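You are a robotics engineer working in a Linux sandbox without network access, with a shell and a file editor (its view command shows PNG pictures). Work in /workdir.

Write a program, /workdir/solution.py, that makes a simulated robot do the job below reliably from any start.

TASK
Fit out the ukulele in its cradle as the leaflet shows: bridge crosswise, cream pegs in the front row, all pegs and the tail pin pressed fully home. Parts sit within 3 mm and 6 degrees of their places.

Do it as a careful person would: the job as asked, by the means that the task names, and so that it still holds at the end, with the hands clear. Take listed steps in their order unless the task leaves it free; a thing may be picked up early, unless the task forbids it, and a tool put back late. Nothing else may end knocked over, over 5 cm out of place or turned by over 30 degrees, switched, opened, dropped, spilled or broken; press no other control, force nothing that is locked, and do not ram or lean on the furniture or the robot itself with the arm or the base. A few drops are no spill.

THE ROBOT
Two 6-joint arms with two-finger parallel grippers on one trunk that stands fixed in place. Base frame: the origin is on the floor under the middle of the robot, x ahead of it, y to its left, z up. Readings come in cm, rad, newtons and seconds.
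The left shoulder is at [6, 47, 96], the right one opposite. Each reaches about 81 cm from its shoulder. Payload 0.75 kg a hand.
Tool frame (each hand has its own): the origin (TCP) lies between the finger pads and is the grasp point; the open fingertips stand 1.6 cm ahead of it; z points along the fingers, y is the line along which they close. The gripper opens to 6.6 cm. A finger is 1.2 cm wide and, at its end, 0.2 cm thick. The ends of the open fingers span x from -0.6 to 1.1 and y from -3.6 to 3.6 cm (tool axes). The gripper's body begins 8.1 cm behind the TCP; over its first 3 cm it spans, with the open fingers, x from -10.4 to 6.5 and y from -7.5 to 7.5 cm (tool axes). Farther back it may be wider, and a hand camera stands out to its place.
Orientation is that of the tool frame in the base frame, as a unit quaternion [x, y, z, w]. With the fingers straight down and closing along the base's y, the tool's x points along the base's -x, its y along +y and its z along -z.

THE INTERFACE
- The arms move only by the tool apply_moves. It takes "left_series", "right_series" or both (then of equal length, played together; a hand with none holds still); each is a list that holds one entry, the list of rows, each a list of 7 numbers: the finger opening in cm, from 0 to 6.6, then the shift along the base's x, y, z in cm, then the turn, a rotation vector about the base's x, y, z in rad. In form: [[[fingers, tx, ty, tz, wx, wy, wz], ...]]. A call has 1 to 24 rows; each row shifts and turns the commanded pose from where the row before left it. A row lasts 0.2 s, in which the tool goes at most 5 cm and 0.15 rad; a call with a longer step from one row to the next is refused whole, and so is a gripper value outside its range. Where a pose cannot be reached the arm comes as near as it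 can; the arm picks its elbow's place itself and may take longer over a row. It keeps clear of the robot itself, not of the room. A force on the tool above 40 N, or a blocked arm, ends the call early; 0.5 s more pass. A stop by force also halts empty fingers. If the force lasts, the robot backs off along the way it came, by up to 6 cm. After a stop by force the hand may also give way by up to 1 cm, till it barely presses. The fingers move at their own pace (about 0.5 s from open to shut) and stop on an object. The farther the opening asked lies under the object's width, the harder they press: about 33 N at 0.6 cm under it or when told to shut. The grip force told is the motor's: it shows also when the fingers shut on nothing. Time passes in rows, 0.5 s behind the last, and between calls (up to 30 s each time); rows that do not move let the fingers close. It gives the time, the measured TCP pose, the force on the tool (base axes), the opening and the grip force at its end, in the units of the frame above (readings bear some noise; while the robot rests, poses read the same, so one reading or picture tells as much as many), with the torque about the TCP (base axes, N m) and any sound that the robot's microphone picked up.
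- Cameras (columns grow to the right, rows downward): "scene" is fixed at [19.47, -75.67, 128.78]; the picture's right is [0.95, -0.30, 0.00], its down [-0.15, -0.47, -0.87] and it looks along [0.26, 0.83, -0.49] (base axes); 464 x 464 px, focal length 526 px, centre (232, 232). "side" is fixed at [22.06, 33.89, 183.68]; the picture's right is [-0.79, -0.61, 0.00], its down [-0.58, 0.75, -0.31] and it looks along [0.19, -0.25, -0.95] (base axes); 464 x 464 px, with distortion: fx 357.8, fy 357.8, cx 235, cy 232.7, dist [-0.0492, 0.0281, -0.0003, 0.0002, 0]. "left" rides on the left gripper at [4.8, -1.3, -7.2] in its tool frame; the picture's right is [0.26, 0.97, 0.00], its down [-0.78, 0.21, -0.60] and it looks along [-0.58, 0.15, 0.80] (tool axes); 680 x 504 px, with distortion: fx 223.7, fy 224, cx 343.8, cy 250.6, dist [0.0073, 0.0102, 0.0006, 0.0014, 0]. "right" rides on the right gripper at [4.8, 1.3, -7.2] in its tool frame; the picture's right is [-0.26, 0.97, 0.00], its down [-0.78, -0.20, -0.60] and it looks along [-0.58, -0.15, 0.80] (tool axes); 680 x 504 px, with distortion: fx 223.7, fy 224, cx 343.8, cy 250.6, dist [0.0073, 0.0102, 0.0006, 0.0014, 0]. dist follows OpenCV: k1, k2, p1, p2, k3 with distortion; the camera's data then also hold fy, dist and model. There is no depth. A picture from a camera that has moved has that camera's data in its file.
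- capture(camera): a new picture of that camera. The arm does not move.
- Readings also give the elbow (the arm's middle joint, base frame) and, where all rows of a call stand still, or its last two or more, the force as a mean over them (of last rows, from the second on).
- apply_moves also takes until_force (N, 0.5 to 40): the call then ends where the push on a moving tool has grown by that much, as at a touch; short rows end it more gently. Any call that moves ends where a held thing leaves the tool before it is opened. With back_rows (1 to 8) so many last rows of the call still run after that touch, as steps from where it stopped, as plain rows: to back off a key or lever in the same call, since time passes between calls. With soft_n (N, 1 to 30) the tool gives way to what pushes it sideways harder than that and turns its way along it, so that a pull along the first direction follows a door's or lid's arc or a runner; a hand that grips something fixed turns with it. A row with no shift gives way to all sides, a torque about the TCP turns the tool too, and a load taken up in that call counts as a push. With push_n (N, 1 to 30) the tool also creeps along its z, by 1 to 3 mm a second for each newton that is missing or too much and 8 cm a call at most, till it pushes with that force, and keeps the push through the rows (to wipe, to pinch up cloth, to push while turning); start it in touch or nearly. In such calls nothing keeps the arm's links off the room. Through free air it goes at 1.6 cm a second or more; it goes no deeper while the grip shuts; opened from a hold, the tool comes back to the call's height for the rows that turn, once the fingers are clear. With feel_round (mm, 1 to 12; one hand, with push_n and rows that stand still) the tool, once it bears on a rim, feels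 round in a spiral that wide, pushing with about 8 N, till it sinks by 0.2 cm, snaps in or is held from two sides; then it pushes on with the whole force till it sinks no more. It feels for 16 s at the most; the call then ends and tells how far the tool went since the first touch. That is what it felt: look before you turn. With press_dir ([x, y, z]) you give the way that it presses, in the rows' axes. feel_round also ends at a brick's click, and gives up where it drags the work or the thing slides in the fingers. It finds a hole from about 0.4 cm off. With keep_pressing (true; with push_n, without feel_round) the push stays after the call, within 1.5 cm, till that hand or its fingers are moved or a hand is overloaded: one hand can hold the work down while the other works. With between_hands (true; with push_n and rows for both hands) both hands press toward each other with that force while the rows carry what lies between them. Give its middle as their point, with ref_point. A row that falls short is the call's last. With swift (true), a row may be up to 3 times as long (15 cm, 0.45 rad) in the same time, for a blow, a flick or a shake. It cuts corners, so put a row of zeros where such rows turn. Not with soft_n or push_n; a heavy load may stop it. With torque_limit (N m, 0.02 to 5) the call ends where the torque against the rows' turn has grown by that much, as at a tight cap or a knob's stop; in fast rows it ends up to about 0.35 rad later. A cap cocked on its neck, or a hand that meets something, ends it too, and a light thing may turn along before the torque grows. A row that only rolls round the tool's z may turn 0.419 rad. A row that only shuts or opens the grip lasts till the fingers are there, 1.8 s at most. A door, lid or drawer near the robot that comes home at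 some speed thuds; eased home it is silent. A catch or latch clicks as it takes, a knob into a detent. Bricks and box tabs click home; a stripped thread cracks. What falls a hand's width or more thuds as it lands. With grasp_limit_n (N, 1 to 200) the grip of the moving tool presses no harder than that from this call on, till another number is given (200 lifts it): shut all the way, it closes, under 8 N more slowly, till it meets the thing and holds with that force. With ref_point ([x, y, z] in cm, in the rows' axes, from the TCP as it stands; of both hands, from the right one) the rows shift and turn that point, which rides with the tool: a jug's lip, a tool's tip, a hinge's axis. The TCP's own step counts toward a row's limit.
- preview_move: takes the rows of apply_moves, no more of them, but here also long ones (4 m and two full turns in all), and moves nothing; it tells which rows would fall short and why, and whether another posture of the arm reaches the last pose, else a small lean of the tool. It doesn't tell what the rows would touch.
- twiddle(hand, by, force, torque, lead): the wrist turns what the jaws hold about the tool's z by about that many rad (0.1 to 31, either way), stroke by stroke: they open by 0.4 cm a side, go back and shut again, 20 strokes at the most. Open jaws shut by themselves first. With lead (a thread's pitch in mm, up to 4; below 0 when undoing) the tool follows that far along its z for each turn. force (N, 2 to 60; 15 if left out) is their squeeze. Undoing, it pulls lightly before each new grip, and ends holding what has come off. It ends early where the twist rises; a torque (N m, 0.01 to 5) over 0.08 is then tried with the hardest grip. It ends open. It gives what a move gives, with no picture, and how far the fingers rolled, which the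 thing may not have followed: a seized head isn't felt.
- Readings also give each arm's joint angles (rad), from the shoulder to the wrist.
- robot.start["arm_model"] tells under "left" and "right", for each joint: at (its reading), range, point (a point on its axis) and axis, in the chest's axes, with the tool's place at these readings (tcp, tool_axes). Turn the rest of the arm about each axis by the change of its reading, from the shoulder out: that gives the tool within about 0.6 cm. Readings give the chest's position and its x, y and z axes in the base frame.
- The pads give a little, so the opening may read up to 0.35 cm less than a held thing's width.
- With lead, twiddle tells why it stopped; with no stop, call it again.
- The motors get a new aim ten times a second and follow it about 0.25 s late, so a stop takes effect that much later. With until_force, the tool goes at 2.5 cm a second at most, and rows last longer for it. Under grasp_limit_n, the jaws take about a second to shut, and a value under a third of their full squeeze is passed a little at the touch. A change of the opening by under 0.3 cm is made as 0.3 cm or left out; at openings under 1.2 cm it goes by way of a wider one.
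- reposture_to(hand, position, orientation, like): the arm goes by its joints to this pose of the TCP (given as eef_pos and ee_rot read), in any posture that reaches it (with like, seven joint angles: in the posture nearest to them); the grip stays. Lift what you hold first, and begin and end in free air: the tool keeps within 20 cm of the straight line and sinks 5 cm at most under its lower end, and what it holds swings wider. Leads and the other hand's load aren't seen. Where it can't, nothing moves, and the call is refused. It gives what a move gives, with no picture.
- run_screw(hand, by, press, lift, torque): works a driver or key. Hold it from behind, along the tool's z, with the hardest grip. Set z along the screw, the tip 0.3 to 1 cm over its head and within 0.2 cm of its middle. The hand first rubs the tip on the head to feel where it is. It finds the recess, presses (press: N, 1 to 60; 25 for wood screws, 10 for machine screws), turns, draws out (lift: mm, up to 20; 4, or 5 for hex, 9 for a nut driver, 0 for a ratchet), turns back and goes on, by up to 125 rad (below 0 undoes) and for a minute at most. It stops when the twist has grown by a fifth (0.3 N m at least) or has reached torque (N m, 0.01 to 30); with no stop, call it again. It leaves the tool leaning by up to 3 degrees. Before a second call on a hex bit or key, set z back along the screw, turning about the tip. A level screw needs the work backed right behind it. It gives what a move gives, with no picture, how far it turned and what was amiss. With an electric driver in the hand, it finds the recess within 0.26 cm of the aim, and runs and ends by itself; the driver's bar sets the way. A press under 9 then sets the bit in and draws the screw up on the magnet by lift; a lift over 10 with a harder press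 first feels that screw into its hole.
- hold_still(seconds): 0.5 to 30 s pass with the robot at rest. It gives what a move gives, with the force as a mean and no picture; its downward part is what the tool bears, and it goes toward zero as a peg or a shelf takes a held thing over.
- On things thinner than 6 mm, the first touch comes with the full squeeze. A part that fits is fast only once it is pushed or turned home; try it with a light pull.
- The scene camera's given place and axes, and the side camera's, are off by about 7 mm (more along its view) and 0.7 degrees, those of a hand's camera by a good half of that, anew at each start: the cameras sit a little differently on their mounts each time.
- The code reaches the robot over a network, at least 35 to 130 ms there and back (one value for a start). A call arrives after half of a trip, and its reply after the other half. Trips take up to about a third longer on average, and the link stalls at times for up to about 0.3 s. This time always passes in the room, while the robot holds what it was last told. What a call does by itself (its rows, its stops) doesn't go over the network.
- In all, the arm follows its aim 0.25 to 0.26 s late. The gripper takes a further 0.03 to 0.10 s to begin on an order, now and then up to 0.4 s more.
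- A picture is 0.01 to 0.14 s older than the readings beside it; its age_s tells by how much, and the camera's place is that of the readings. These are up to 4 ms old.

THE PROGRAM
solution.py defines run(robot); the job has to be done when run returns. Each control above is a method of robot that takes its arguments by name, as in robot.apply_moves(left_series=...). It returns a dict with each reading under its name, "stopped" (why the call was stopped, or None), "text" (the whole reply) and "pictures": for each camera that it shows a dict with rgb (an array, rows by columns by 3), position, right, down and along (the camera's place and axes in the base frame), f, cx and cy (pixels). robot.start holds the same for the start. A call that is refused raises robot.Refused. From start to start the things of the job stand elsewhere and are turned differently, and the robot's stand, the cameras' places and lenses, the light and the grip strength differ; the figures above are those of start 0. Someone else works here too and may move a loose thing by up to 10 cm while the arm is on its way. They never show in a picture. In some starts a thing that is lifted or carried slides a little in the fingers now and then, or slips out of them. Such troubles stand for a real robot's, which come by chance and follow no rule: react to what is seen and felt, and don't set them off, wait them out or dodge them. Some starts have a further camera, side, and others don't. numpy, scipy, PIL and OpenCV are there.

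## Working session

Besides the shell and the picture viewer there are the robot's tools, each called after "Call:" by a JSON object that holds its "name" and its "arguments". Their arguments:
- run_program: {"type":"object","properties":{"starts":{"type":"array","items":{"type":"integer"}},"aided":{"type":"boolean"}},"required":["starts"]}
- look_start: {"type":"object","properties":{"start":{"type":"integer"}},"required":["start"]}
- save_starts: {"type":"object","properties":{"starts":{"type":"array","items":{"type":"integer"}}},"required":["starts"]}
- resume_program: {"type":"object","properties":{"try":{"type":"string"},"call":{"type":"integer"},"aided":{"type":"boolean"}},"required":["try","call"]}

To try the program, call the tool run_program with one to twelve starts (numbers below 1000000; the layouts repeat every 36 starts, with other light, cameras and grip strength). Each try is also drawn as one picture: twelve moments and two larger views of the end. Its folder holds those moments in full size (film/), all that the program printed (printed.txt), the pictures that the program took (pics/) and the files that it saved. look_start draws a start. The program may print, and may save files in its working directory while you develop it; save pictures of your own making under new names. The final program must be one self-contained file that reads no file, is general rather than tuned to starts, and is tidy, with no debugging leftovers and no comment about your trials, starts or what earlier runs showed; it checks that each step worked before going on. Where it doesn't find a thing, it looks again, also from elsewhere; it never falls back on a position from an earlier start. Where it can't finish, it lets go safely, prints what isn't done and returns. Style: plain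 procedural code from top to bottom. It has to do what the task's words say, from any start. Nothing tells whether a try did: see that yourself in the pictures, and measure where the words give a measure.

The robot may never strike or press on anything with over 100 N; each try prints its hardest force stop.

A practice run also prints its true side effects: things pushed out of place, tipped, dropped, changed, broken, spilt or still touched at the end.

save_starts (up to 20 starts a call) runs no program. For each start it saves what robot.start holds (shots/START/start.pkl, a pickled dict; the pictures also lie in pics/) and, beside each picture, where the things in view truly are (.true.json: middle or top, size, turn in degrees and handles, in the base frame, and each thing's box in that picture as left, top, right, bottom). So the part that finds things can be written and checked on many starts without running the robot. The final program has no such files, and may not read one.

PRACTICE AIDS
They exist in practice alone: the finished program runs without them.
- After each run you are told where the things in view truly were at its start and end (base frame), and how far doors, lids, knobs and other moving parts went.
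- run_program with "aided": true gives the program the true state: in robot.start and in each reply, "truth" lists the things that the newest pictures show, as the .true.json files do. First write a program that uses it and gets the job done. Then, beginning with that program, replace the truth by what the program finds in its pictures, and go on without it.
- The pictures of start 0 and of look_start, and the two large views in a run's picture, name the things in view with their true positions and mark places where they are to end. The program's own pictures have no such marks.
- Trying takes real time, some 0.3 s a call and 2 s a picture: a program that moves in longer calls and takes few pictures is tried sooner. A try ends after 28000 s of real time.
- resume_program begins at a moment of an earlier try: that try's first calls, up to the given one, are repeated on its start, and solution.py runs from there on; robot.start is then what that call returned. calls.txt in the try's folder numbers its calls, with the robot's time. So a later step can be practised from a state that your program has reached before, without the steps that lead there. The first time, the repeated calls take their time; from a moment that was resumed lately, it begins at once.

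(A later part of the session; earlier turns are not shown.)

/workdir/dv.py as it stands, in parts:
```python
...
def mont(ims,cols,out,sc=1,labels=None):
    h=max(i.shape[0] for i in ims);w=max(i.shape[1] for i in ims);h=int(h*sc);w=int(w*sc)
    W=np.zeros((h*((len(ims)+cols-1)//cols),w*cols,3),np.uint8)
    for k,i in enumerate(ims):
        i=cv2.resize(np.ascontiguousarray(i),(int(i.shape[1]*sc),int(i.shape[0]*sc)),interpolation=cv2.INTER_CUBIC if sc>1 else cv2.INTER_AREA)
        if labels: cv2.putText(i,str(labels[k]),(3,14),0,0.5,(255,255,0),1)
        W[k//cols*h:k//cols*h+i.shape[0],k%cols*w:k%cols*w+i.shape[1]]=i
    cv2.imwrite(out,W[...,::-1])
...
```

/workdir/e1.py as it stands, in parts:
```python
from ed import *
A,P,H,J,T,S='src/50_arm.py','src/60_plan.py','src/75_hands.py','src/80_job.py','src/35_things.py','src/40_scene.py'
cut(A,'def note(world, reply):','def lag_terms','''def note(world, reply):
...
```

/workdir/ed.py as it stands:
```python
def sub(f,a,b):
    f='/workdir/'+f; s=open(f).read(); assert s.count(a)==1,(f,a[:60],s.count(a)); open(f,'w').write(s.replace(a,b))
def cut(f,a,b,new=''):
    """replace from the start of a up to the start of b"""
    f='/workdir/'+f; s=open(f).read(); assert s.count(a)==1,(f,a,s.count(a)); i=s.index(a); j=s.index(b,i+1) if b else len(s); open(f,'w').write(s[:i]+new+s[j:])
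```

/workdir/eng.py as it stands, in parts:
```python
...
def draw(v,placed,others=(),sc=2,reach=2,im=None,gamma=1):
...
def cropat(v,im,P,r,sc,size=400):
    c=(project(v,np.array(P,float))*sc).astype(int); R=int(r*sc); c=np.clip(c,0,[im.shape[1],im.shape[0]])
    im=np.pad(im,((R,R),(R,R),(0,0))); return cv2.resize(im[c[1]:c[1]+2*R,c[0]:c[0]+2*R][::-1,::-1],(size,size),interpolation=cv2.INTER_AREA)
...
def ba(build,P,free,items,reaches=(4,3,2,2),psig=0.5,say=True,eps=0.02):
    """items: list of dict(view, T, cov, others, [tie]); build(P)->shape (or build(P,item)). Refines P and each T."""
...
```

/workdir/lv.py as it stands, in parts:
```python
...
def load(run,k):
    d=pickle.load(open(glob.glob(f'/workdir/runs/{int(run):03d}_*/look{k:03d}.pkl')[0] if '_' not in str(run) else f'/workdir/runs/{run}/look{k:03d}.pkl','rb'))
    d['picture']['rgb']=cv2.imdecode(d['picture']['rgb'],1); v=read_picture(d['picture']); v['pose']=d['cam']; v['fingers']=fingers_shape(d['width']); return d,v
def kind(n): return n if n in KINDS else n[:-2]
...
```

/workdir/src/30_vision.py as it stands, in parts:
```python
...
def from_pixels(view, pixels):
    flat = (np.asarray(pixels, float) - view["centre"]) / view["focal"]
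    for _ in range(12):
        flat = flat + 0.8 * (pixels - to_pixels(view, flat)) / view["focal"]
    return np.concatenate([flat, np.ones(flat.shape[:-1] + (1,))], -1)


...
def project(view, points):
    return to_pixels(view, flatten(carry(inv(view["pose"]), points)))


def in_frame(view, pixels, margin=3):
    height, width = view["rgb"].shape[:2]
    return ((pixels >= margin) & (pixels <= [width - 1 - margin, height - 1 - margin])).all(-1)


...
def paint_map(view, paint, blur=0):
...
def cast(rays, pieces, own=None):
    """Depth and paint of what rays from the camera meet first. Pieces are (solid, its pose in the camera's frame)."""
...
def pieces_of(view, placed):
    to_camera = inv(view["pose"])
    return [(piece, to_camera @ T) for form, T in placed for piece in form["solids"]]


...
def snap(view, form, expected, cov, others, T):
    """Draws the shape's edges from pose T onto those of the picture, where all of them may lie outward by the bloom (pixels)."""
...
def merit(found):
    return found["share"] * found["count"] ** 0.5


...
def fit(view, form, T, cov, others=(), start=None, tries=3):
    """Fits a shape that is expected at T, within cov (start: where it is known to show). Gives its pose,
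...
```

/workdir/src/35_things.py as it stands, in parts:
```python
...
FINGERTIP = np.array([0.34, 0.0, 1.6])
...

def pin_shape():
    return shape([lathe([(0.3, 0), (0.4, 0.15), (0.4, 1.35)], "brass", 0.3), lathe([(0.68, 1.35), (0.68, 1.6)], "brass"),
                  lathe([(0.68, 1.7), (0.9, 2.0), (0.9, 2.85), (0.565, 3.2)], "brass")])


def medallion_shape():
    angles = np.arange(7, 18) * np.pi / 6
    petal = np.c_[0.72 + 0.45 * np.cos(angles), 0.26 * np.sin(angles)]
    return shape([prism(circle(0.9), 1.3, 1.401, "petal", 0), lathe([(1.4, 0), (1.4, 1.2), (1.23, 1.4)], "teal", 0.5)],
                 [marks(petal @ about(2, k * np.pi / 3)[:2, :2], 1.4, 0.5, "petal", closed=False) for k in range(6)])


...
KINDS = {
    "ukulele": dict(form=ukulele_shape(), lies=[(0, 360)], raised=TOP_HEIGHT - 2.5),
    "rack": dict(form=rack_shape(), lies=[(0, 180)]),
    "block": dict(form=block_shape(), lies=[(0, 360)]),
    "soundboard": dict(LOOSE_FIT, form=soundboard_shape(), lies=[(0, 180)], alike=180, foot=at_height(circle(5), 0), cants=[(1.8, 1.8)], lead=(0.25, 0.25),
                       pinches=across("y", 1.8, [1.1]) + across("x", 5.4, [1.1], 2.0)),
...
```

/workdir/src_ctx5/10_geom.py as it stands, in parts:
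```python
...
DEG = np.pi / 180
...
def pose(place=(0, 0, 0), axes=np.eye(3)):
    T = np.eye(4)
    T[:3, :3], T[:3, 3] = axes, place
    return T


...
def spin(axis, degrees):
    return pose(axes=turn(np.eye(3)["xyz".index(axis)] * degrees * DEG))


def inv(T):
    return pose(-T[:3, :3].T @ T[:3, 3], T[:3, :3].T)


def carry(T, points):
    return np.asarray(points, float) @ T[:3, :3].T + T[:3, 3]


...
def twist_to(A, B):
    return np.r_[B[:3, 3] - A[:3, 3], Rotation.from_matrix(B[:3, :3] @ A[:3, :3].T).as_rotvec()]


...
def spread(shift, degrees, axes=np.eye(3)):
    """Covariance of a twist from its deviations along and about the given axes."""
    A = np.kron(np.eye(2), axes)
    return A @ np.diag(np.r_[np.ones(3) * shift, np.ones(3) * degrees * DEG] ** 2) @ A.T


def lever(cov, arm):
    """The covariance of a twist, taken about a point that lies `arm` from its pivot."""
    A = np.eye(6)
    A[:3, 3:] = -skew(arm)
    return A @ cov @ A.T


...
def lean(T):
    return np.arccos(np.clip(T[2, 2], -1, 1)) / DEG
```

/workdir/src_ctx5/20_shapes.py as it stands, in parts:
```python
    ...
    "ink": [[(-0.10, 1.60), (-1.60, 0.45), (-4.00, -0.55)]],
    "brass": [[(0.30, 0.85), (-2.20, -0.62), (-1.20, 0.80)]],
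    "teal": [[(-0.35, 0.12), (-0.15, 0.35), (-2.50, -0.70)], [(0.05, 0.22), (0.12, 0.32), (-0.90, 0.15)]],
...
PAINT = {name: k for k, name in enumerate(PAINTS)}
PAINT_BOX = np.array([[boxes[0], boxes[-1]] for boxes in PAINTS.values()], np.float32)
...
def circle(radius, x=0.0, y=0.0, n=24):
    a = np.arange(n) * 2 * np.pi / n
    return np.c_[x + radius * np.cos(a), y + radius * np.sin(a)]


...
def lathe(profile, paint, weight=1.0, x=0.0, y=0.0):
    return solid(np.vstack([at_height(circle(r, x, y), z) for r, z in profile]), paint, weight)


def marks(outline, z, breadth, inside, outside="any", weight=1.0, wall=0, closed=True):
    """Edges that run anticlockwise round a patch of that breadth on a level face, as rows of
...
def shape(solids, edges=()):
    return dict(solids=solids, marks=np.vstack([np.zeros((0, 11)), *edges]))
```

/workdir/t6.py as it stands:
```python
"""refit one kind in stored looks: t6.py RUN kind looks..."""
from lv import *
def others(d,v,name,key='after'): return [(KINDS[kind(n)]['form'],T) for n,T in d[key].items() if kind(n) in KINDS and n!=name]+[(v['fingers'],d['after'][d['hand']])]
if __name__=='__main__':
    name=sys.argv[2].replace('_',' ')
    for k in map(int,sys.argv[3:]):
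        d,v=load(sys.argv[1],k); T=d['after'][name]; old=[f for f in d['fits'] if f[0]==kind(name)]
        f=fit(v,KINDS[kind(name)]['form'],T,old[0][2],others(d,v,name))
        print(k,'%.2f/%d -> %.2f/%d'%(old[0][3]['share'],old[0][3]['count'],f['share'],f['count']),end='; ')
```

View /workdir/v/a.png

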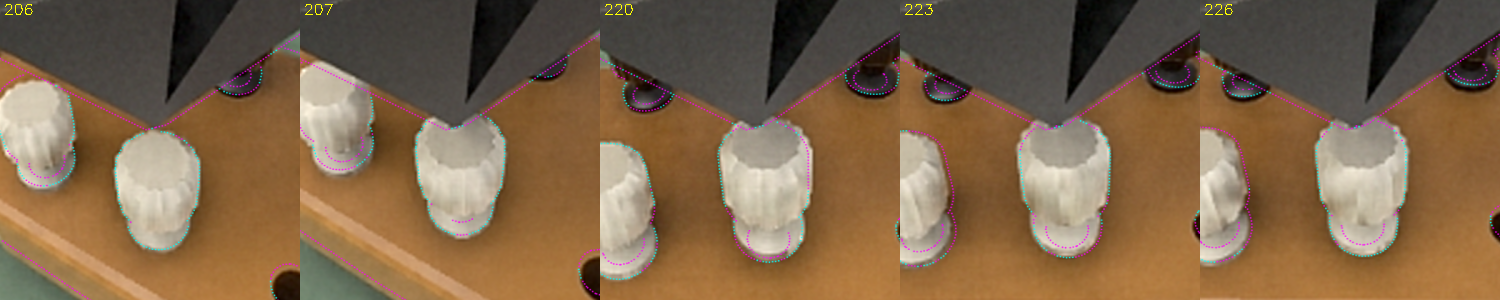

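```bash
cd /workdir; cat > t7.py <<'EOF'
from t6 import *
import os
def pin_items():
    items=[]
    for run in sorted(glob.glob('runs/017_*')):
        for f in sorted(glob.glob(run+'/look*.pkl')):
            d=pickle.load(open(f,'rb')); fs=[x for x in d['fits'] if x[0]=='tail pin']
            if not fs or 'tail pin' not in d['after']: continue
            T=d['after']['tail pin']; far=np.linalg.norm(T[:3,3]-d['cam'][:3,3])
            if far<20 and fs[-1][3]['share']>0.55: items.append((run[5:],int(f[-7:-4]),round(far),round(fs[-1][3]['share'],2),round(lean(T))))
    return items
if __name__=='__main__':
    it=pin_items(); pickle.dump(it,open('pins.pkl','wb')); print(len(it))
    rng=np.random.default_rng(0); sel=[it[k] for k in sorted(rng.choice(len(it),20,replace=False))]; ims=[]; H=[]
    for run,k,*_ in sel:
        d,v=load(run,k); T=d['after']['tail pin']
        im=draw(v,[],sc=6,gamma=0.8); ims.append(cropat(v,im,carry(T,[0,0,1.6]),36,6,200))
        c=project(v,carry(T,[0,0,1.6])); g=np.stack(np.meshgrid(np.arange(-45,45.),np.arange(-45,45.)),-1).reshape(-1,2)+c.round()
        g=g[in_frame(v,g)]; dep,p=cast(from_pixels(v,g),pieces_of(v,[(KINDS['tail pin']['form'],T)]+others(d,v,'tail pin')))
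        m=np.zeros(v['rgb'].shape[:2],np.uint8); gg=g[p==PAINT['brass']].astype(int); m[gg[:,1],gg[:,0]]=1; m=cv2.erode(m,np.ones((5,5)))>0
        paint_map(v,0); H.append(v['maps']['hue'][m])
    mont(ims,7,'v/a.png',1,[f'{r[4:]} {k}' for r,k,*_ in sel]); H=np.vstack(H)
    print(np.percentile(H,[1,5,25,50,75,95,99],axis=0).T)
    for lo,hi in ((-3,-1.2),(-1.2,-0.8),(-0.8,-0.4),(-0.4,0),(0,0.4),(0.4,2)):
        h=H[(H[:,2]>lo)&(H[:,2]<=hi)]; print(lo,hi,len(h),np.percentile(h[:,0],[3,50,97]),np.percentile(h[:,1],[3,50,97]))
EOF
python3 t7.py
```

```text
88
[[ 0.311  0.389  0.476  0.519  0.599  0.806  0.894]
 [-1.812 -1.608 -1.176 -0.939 -0.783 -0.569 -0.303]
 [-2.272 -1.513 -0.689 -0.45  -0.265  0.216  0.429]]
-3 -1.2 2227 [0.425 0.575 1.048] [-1.293 -0.759 -0.016]
-1.2 -0.8 2927 [0.48  0.68  0.897] [-1.813 -1.243 -0.729]
-0.8 -0.4 11386 [0.323 0.531 0.815] [-1.747 -1.02  -0.684]
-0.4 0 9299 [0.349 0.498 0.635] [-1.365 -0.912 -0.604]
0 0.4 2393 [0.402 0.451 0.543] [-0.867 -0.695 -0.51 ]
0.4 2 383 [0.361 0.406 0.476] [-0.75  -0.606 -0.504]
```

View /workdir/v/a.png

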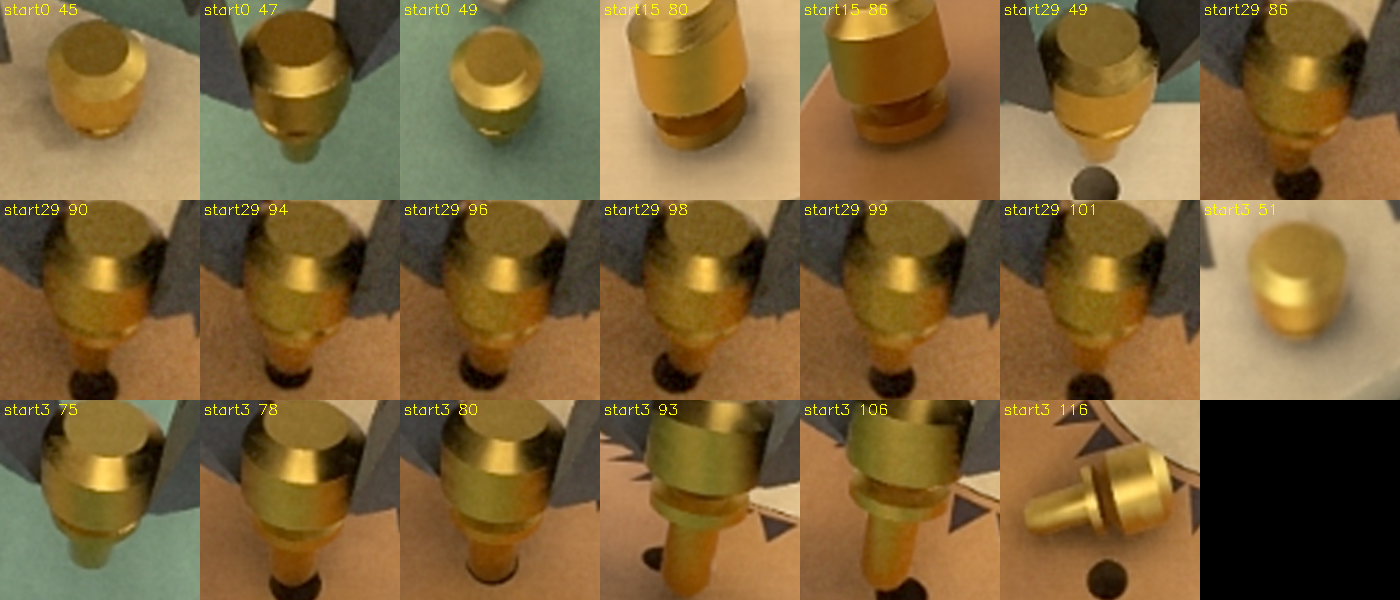

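```bash
cd /workdir; sed -n 40,70p eng.py; cat > t8.py <<'EOF'
from t6 import *
PAINT_BOX[PAINT['brass']]=[[(0.28,1.0),(-2.2,-0.66),(-1.6,0.1)],[(0.3,0.6),(-1.1,-0.52),(-0.05,0.9)]]
def build(P):
    globals().update(P)
    e=[marks(circle(rt),zt,1,'brass','brass',1),marks(circle(rh),zh1,0.5,'brass','brass',0.7,1),marks(circle(rh),zh0,0.9,'brass','brass',0.7,1)]
    return shape([lathe([(0.3,0),(0.4,0.15),(0.4,zc0)],'brass',0.3),lathe([(rc,zc0),(rc,zc1)],'brass'),lathe([(0.45,zc1),(0.45,zh0)],'brass',0),lathe([(rh,zh0),(rh,zh1),(rt,zt)],'brass')],e)
P=dict(zc0=1.35,zc1=1.6,rc=0.74,zh0=1.92,zh1=2.85,rh=0.9,rt=0.565,zt=3.2)
sel=[('017_start0',k) for k in (45,47,49,68)]+[('017_start15',k) for k in (79,80,81,83,86)]+[('017_start29',k) for k in (48,49,76,77,86)]+[('017_start3',k) for k in (51,75,78,102,116,117,118,119,120,123)]
items=[]
for run,k in sel:
    d,v=load(run,k)
    if 'tail pin' not in d['after']: continue
    T=d['after']['tail pin']; o=others(d,v,'tail pin'); cov=spread(0.12,3)
    f=fit(v,build(P),T,cov,o); items.append(dict(view=v,T=f['pose'],cov=cov,others=o,k=f'{run[9:]} {k}'))
P=ba(build,P,['zc0','zc1','rc','zh0','zh1','rt','zt'],items,psig=0.15); P=P[0] if isinstance(P,tuple) else P
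ims=[];lab=[]
for it in items:
    f=snap(it['view'],build(P),it['T'],it['cov'],it['others'],it['T']); lab.append(it['k']+' %.2f'%f['share'])
    ims.append(cropat(it['view'],draw(it['view'],[(build(P),f['pose'])],it['others'],sc=6,gamma=0.8),carry(it['T'],[0,0,1.7]),38,6,230))
mont(ims,8,'v/a.png',1,lab)
EOF
python3 t8.py
```

```text
            for j,f in enumerate(pert):
                s2=edge_samples(v,[(f,T)],(),step=0.5,margin=0.5)
                dd,ii=cKDTree(np.c_[s2['pixels'],3*s2['outward']]).query(np.c_[s['pixels'],3*s['outward']])
                K[:,j]=np.where(dd<2.5,((s2['pixels'][ii]-s['pixels'])*s2['outward'][ii]).sum(1)/eps,0)
            keep.append((J,K,o,q*s['weight'],np.linalg.inv(it['cov']),twist_to(it['T0'],T)))
        dp=np.zeros(n); dts=[np.zeros(6) for _ in items]
        for sc in np.geomspace(0.6*reach,0.25*reach,6):
            Hh=H.copy();gg=g.copy();tmp=[];res=[]
            for kk,dt in zip(keep,dts):
                if kk is None: tmp.append(None); continue
                J,K,o,w0,pr,gone=kk; r=o-J@dt-K@dp; w=w0/(1+(r/sc)**2)**2; res.append(r[w0>0.1])
                A=(J.T*w)@J+pr;B=(J.T*w)@K;a=(J.T*w)@o-pr@gone;Ai=np.linalg.inv(A)
                Hh+=(K.T*w)@K-B.T@Ai@B;gg+=(K.T*w)@o-B.T@Ai@a;tmp.append((Ai,B,a))
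            dp=np.linalg.solve(Hh,gg); dts=[np.zeros(6) if t is None else t[0]@(t[2]-t[1]@dp) for t in tmp]
        for k,x in zip(free,dp): P[k]+=x
        for it,dt in zip(items,dts): it['T']=twisted(it['T'],dt)
        if say: print('reach',reach,'mad',np.median(abs(np.concatenate(res))).round(3),len(np.concatenate(res)))
    sd=np.sqrt(np.diag(np.linalg.inv(Hh)))
    print(', '.join(f'{k}={P[k]:.3f}({s:.3f})' for k,s in zip(free,sd)))
    return P
import json
class Fake:
    def __init__(s,start): s.start=start
    def capture(s,camera): return dict(pictures={camera:s.next})
def truth(st):
    out={}
    for f in glob.glob(f'/workdir/shots/{st}/pics/*.true.json'):
        for t in json.load(open(f))['things']: out[t['name'],tuple(t['centre'])]=t
    return list(out.values())
reach 4 mad 0.206 2480
reach 3 mad 0.18 2443
reach 2 mad 0.163 2382
reach 2 mad 0.161 2385
zc0=1.359(0.013), zc1=1.574(0.028), rc=0.751(0.007), zh0=1.963(0.008), zh1=2.867(0.009), rt=0.601(0.005), zt=3.175(0.008)
```

View /workdir/v/a.png

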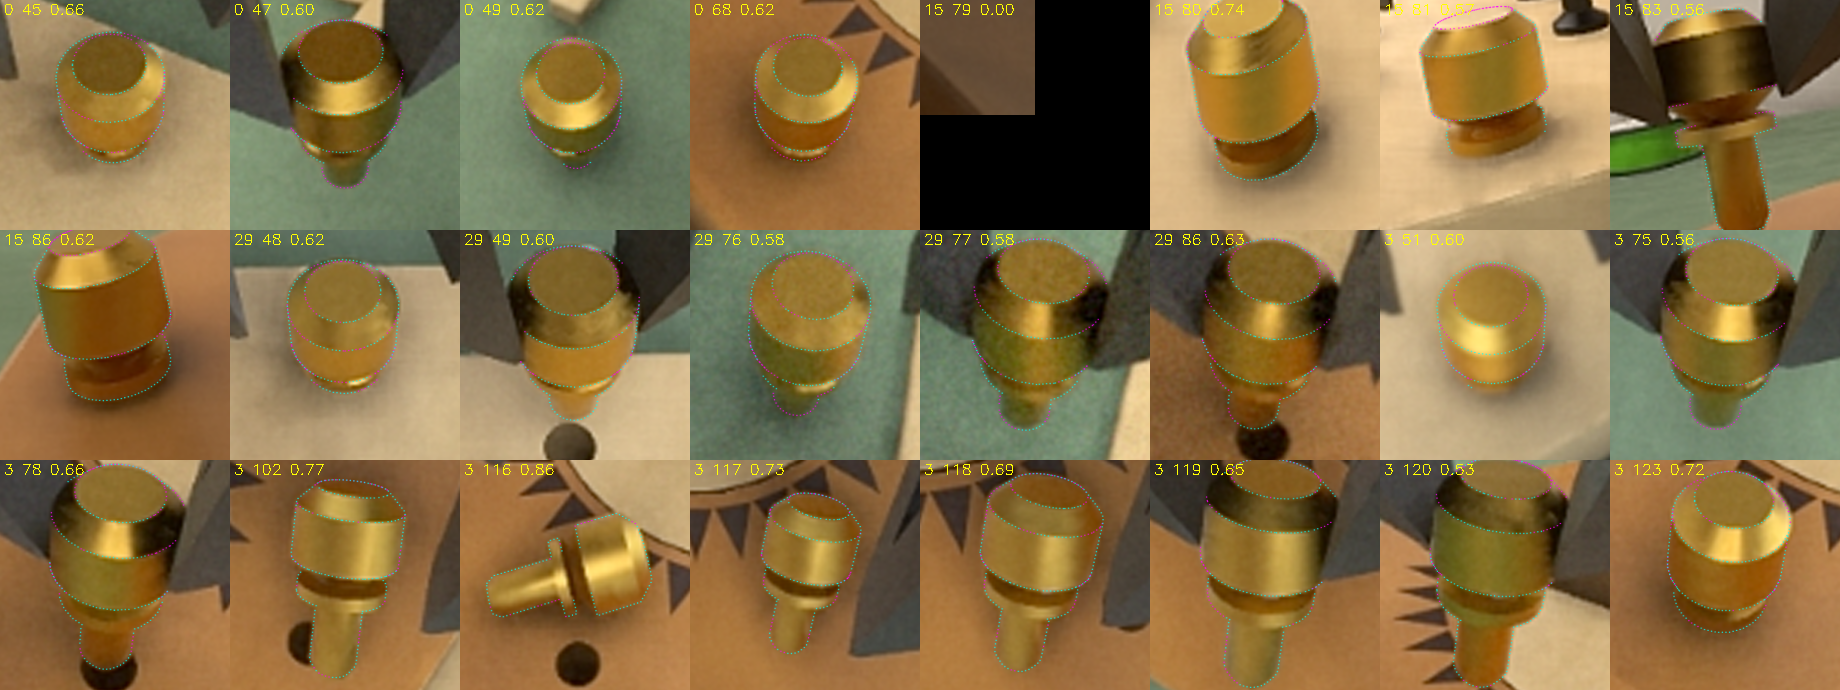

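```bash
cd /workdir; cat > e3.py <<'EOF'
from ed import *
T='src/35_things.py'
cut(T,'def pin_shape','def medallion_shape','''def pin_shape():
    return shape([lathe([(0.3, 0), (0.4, 0.15), (0.4, 1.35)], "brass", 0.3), lathe([(0.75, 1.35), (0.75, 1.57)], "brass", 0.6),
                  lathe([(0.45, 1.57), (0.9, 1.96), (0.9, 2.87), (0.6, 3.18)], "brass")],
                 [marks(circle(radius), z, 0.8, "brass", "brass", 0.6, wall) for radius, z, wall in ((0.6, 3.18, 0), (0.9, 2.87, 1), (0.9, 1.96, 1))])


''')
sub('src/20_shapes.py','"brass": [[(0.30, 0.85), (-2.20, -0.62), (-1.20, 0.80)]],','"brass": [[(0.28, 1.00), (-2.20, -0.66), (-1.60, 0.10)], [(0.30, 0.60), (-1.10, -0.52), (-0.05, 0.90)]],')
EOF
python3 e3.py; cat > t9.py <<'EOF'
from t6 import *
run,name=sys.argv[1],sys.argv[2].replace('_',' '); form=KINDS[kind(name)]['form']; ims=[];lab=[]
for k in map(int,sys.argv[3:]):
    d,v=load(run,k); T=d['after'][name]; A=d['after'][d['hand']]; o=others(d,v,name); s=f'{k}: '
    def slack(sh,dg): return lever(spread(sh*np.array([1,.25,1]),dg*np.array([.3,1,.5]),A[:3,:3]),T[:3,3]-carry(A,FINGERTIP))
    best=None
    for sl in ((0.03,0.6),(0.3,8),(0.7,20)):
        t=time.time();f=fit(v,form,T,slack(*sl),o); s+='%.2f/%d %.0f° | '%(f['share'],f['count'],np.linalg.norm(twist_to(T,f['pose'])[3:])/DEG)
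    P=A@pose(FINGERTIP-[0,0,0.35]); fs=[]
    for a in range(-42,43,7):
        S=P@spin('y',a)@inv(P)@T; fs.append((snap(v,form,S,slack(0.15,5),o,S),a))
    s+=' '.join('%.2f'%f['share'] for f,a in fs); f,a=max(fs,key=lambda x:merit(x[0])); print(s,'->',a,f['count'])
    ims.append(cropat(v,draw(v,[(form,f['pose'])],o,sc=5,gamma=0.8),carry(T,[0,0,1.5]),48,5,230)); lab.append(k)
mont(ims,8,'v/a.png',1,lab)
EOF
python3 t9.py 017_start3 tail_pin 52 54 78 80 82 84 86 88 90 93 95 103 104 106 120 122
```

```text
52: 0.71/71 0° | 0.69/71 2° | 0.68/69 2° | 0.34 0.40 0.43 0.38 0.66 0.67 0.69 0.68 0.41 0.34 0.30 0.28 0.27 -> 0 70
54: 0.58/57 0° | 0.60/57 2° | 0.60/59 5° | 0.25 0.37 0.34 0.34 0.59 0.60 0.59 0.57 0.32 0.27 0.27 0.23 0.14 -> -7 58
78: 0.40/45 0° | 0.68/81 5° | 0.70/83 5° | 0.49 0.46 0.55 0.54 0.55 0.62 0.65 0.65 0.65 0.40 0.25 0.30 0.24 -> 14 80
80: 0.64/84 0° | 0.65/74 1° | 0.66/74 2° | 0.50 0.48 0.48 0.44 0.64 0.65 0.62 0.64 0.66 0.26 0.26 0.17 0.25 -> 14 75
82: 0.65/78 0° | 0.75/92 2° | 0.72/88 1° | 0.53 0.46 0.44 0.44 0.40 0.71 0.69 0.69 0.71 0.37 0.31 0.33 0.35 -> -7 87
84: 0.66/91 1° | 0.70/91 3° | 0.72/95 3° | 0.52 0.50 0.43 0.41 0.39 0.40 0.71 0.72 0.71 0.35 0.32 0.45 0.40 -> 7 95
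86: 0.70/95 1° | 0.70/92 3° | 0.74/95 3° | 0.51 0.48 0.40 0.43 0.33 0.38 0.74 0.74 0.75 0.37 0.40 0.45 0.46 -> 14 97
88: 0.46/72 0° | 0.45/68 3° | 0.54/71 3° | 0.39 0.37 0.28 0.31 0.31 0.26 0.46 0.48 0.44 0.25 0.33 0.31 0.34 -> 7 72
90: 0.37/53 0° | 0.46/60 13° | 0.60/65 21° | 0.25 0.42 0.47 0.37 0.30 0.31 0.33 0.30 0.31 0.31 0.21 0.14 0.20 -> -28 51
93: 0.41/41 0° | 0.72/63 7° | 0.71/64 8° | 0.15 0.14 0.19 0.17 0.21 0.55 0.58 0.42 0.54 0.56 0.30 0.28 0.14 -> 0 54
95: 0.42/43 0° | 0.69/59 7° | 0.71/64 7° | 0.12 0.14 0.17 0.20 0.40 0.57 0.65 0.38 0.51 0.43 0.48 0.30 0.12 -> 0 62
103: 0.49/54 0° | 0.70/88 7° | 0.74/91 8° | 0.30 0.28 0.45 0.44 0.47 0.50 0.69 0.70 0.72 0.70 0.48 0.53 0.49 -> 14 90
104: 0.33/45 0° | 0.54/71 5° | 0.54/66 5° | 0.36 0.22 0.40 0.34 0.32 0.43 0.40 0.46 0.29 0.22 0.21 0.19 0.23 -> 7 62
106: 0.34/46 0° | 0.47/63 5° | 0.61/64 23° | 0.28 0.29 0.37 0.30 0.33 0.36 0.36 0.41 0.24 0.22 0.27 0.25 0.21 -> 7 59
120: 0.59/82 0° | 0.56/77 0° | 0.53/72 0° | 0.26 0.26 0.33 0.28 0.34 0.53 0.53 0.59 0.52 0.23 0.30 0.32 0.26 -> 7 81
122: 0.68/78 0° | 0.68/76 1° | 0.71/79 1° | 0.44 0.41 0.47 0.44 0.44 0.68 0.71 0.73 0.70 0.39 0.38 0.47 0.45 -> 7 81
```

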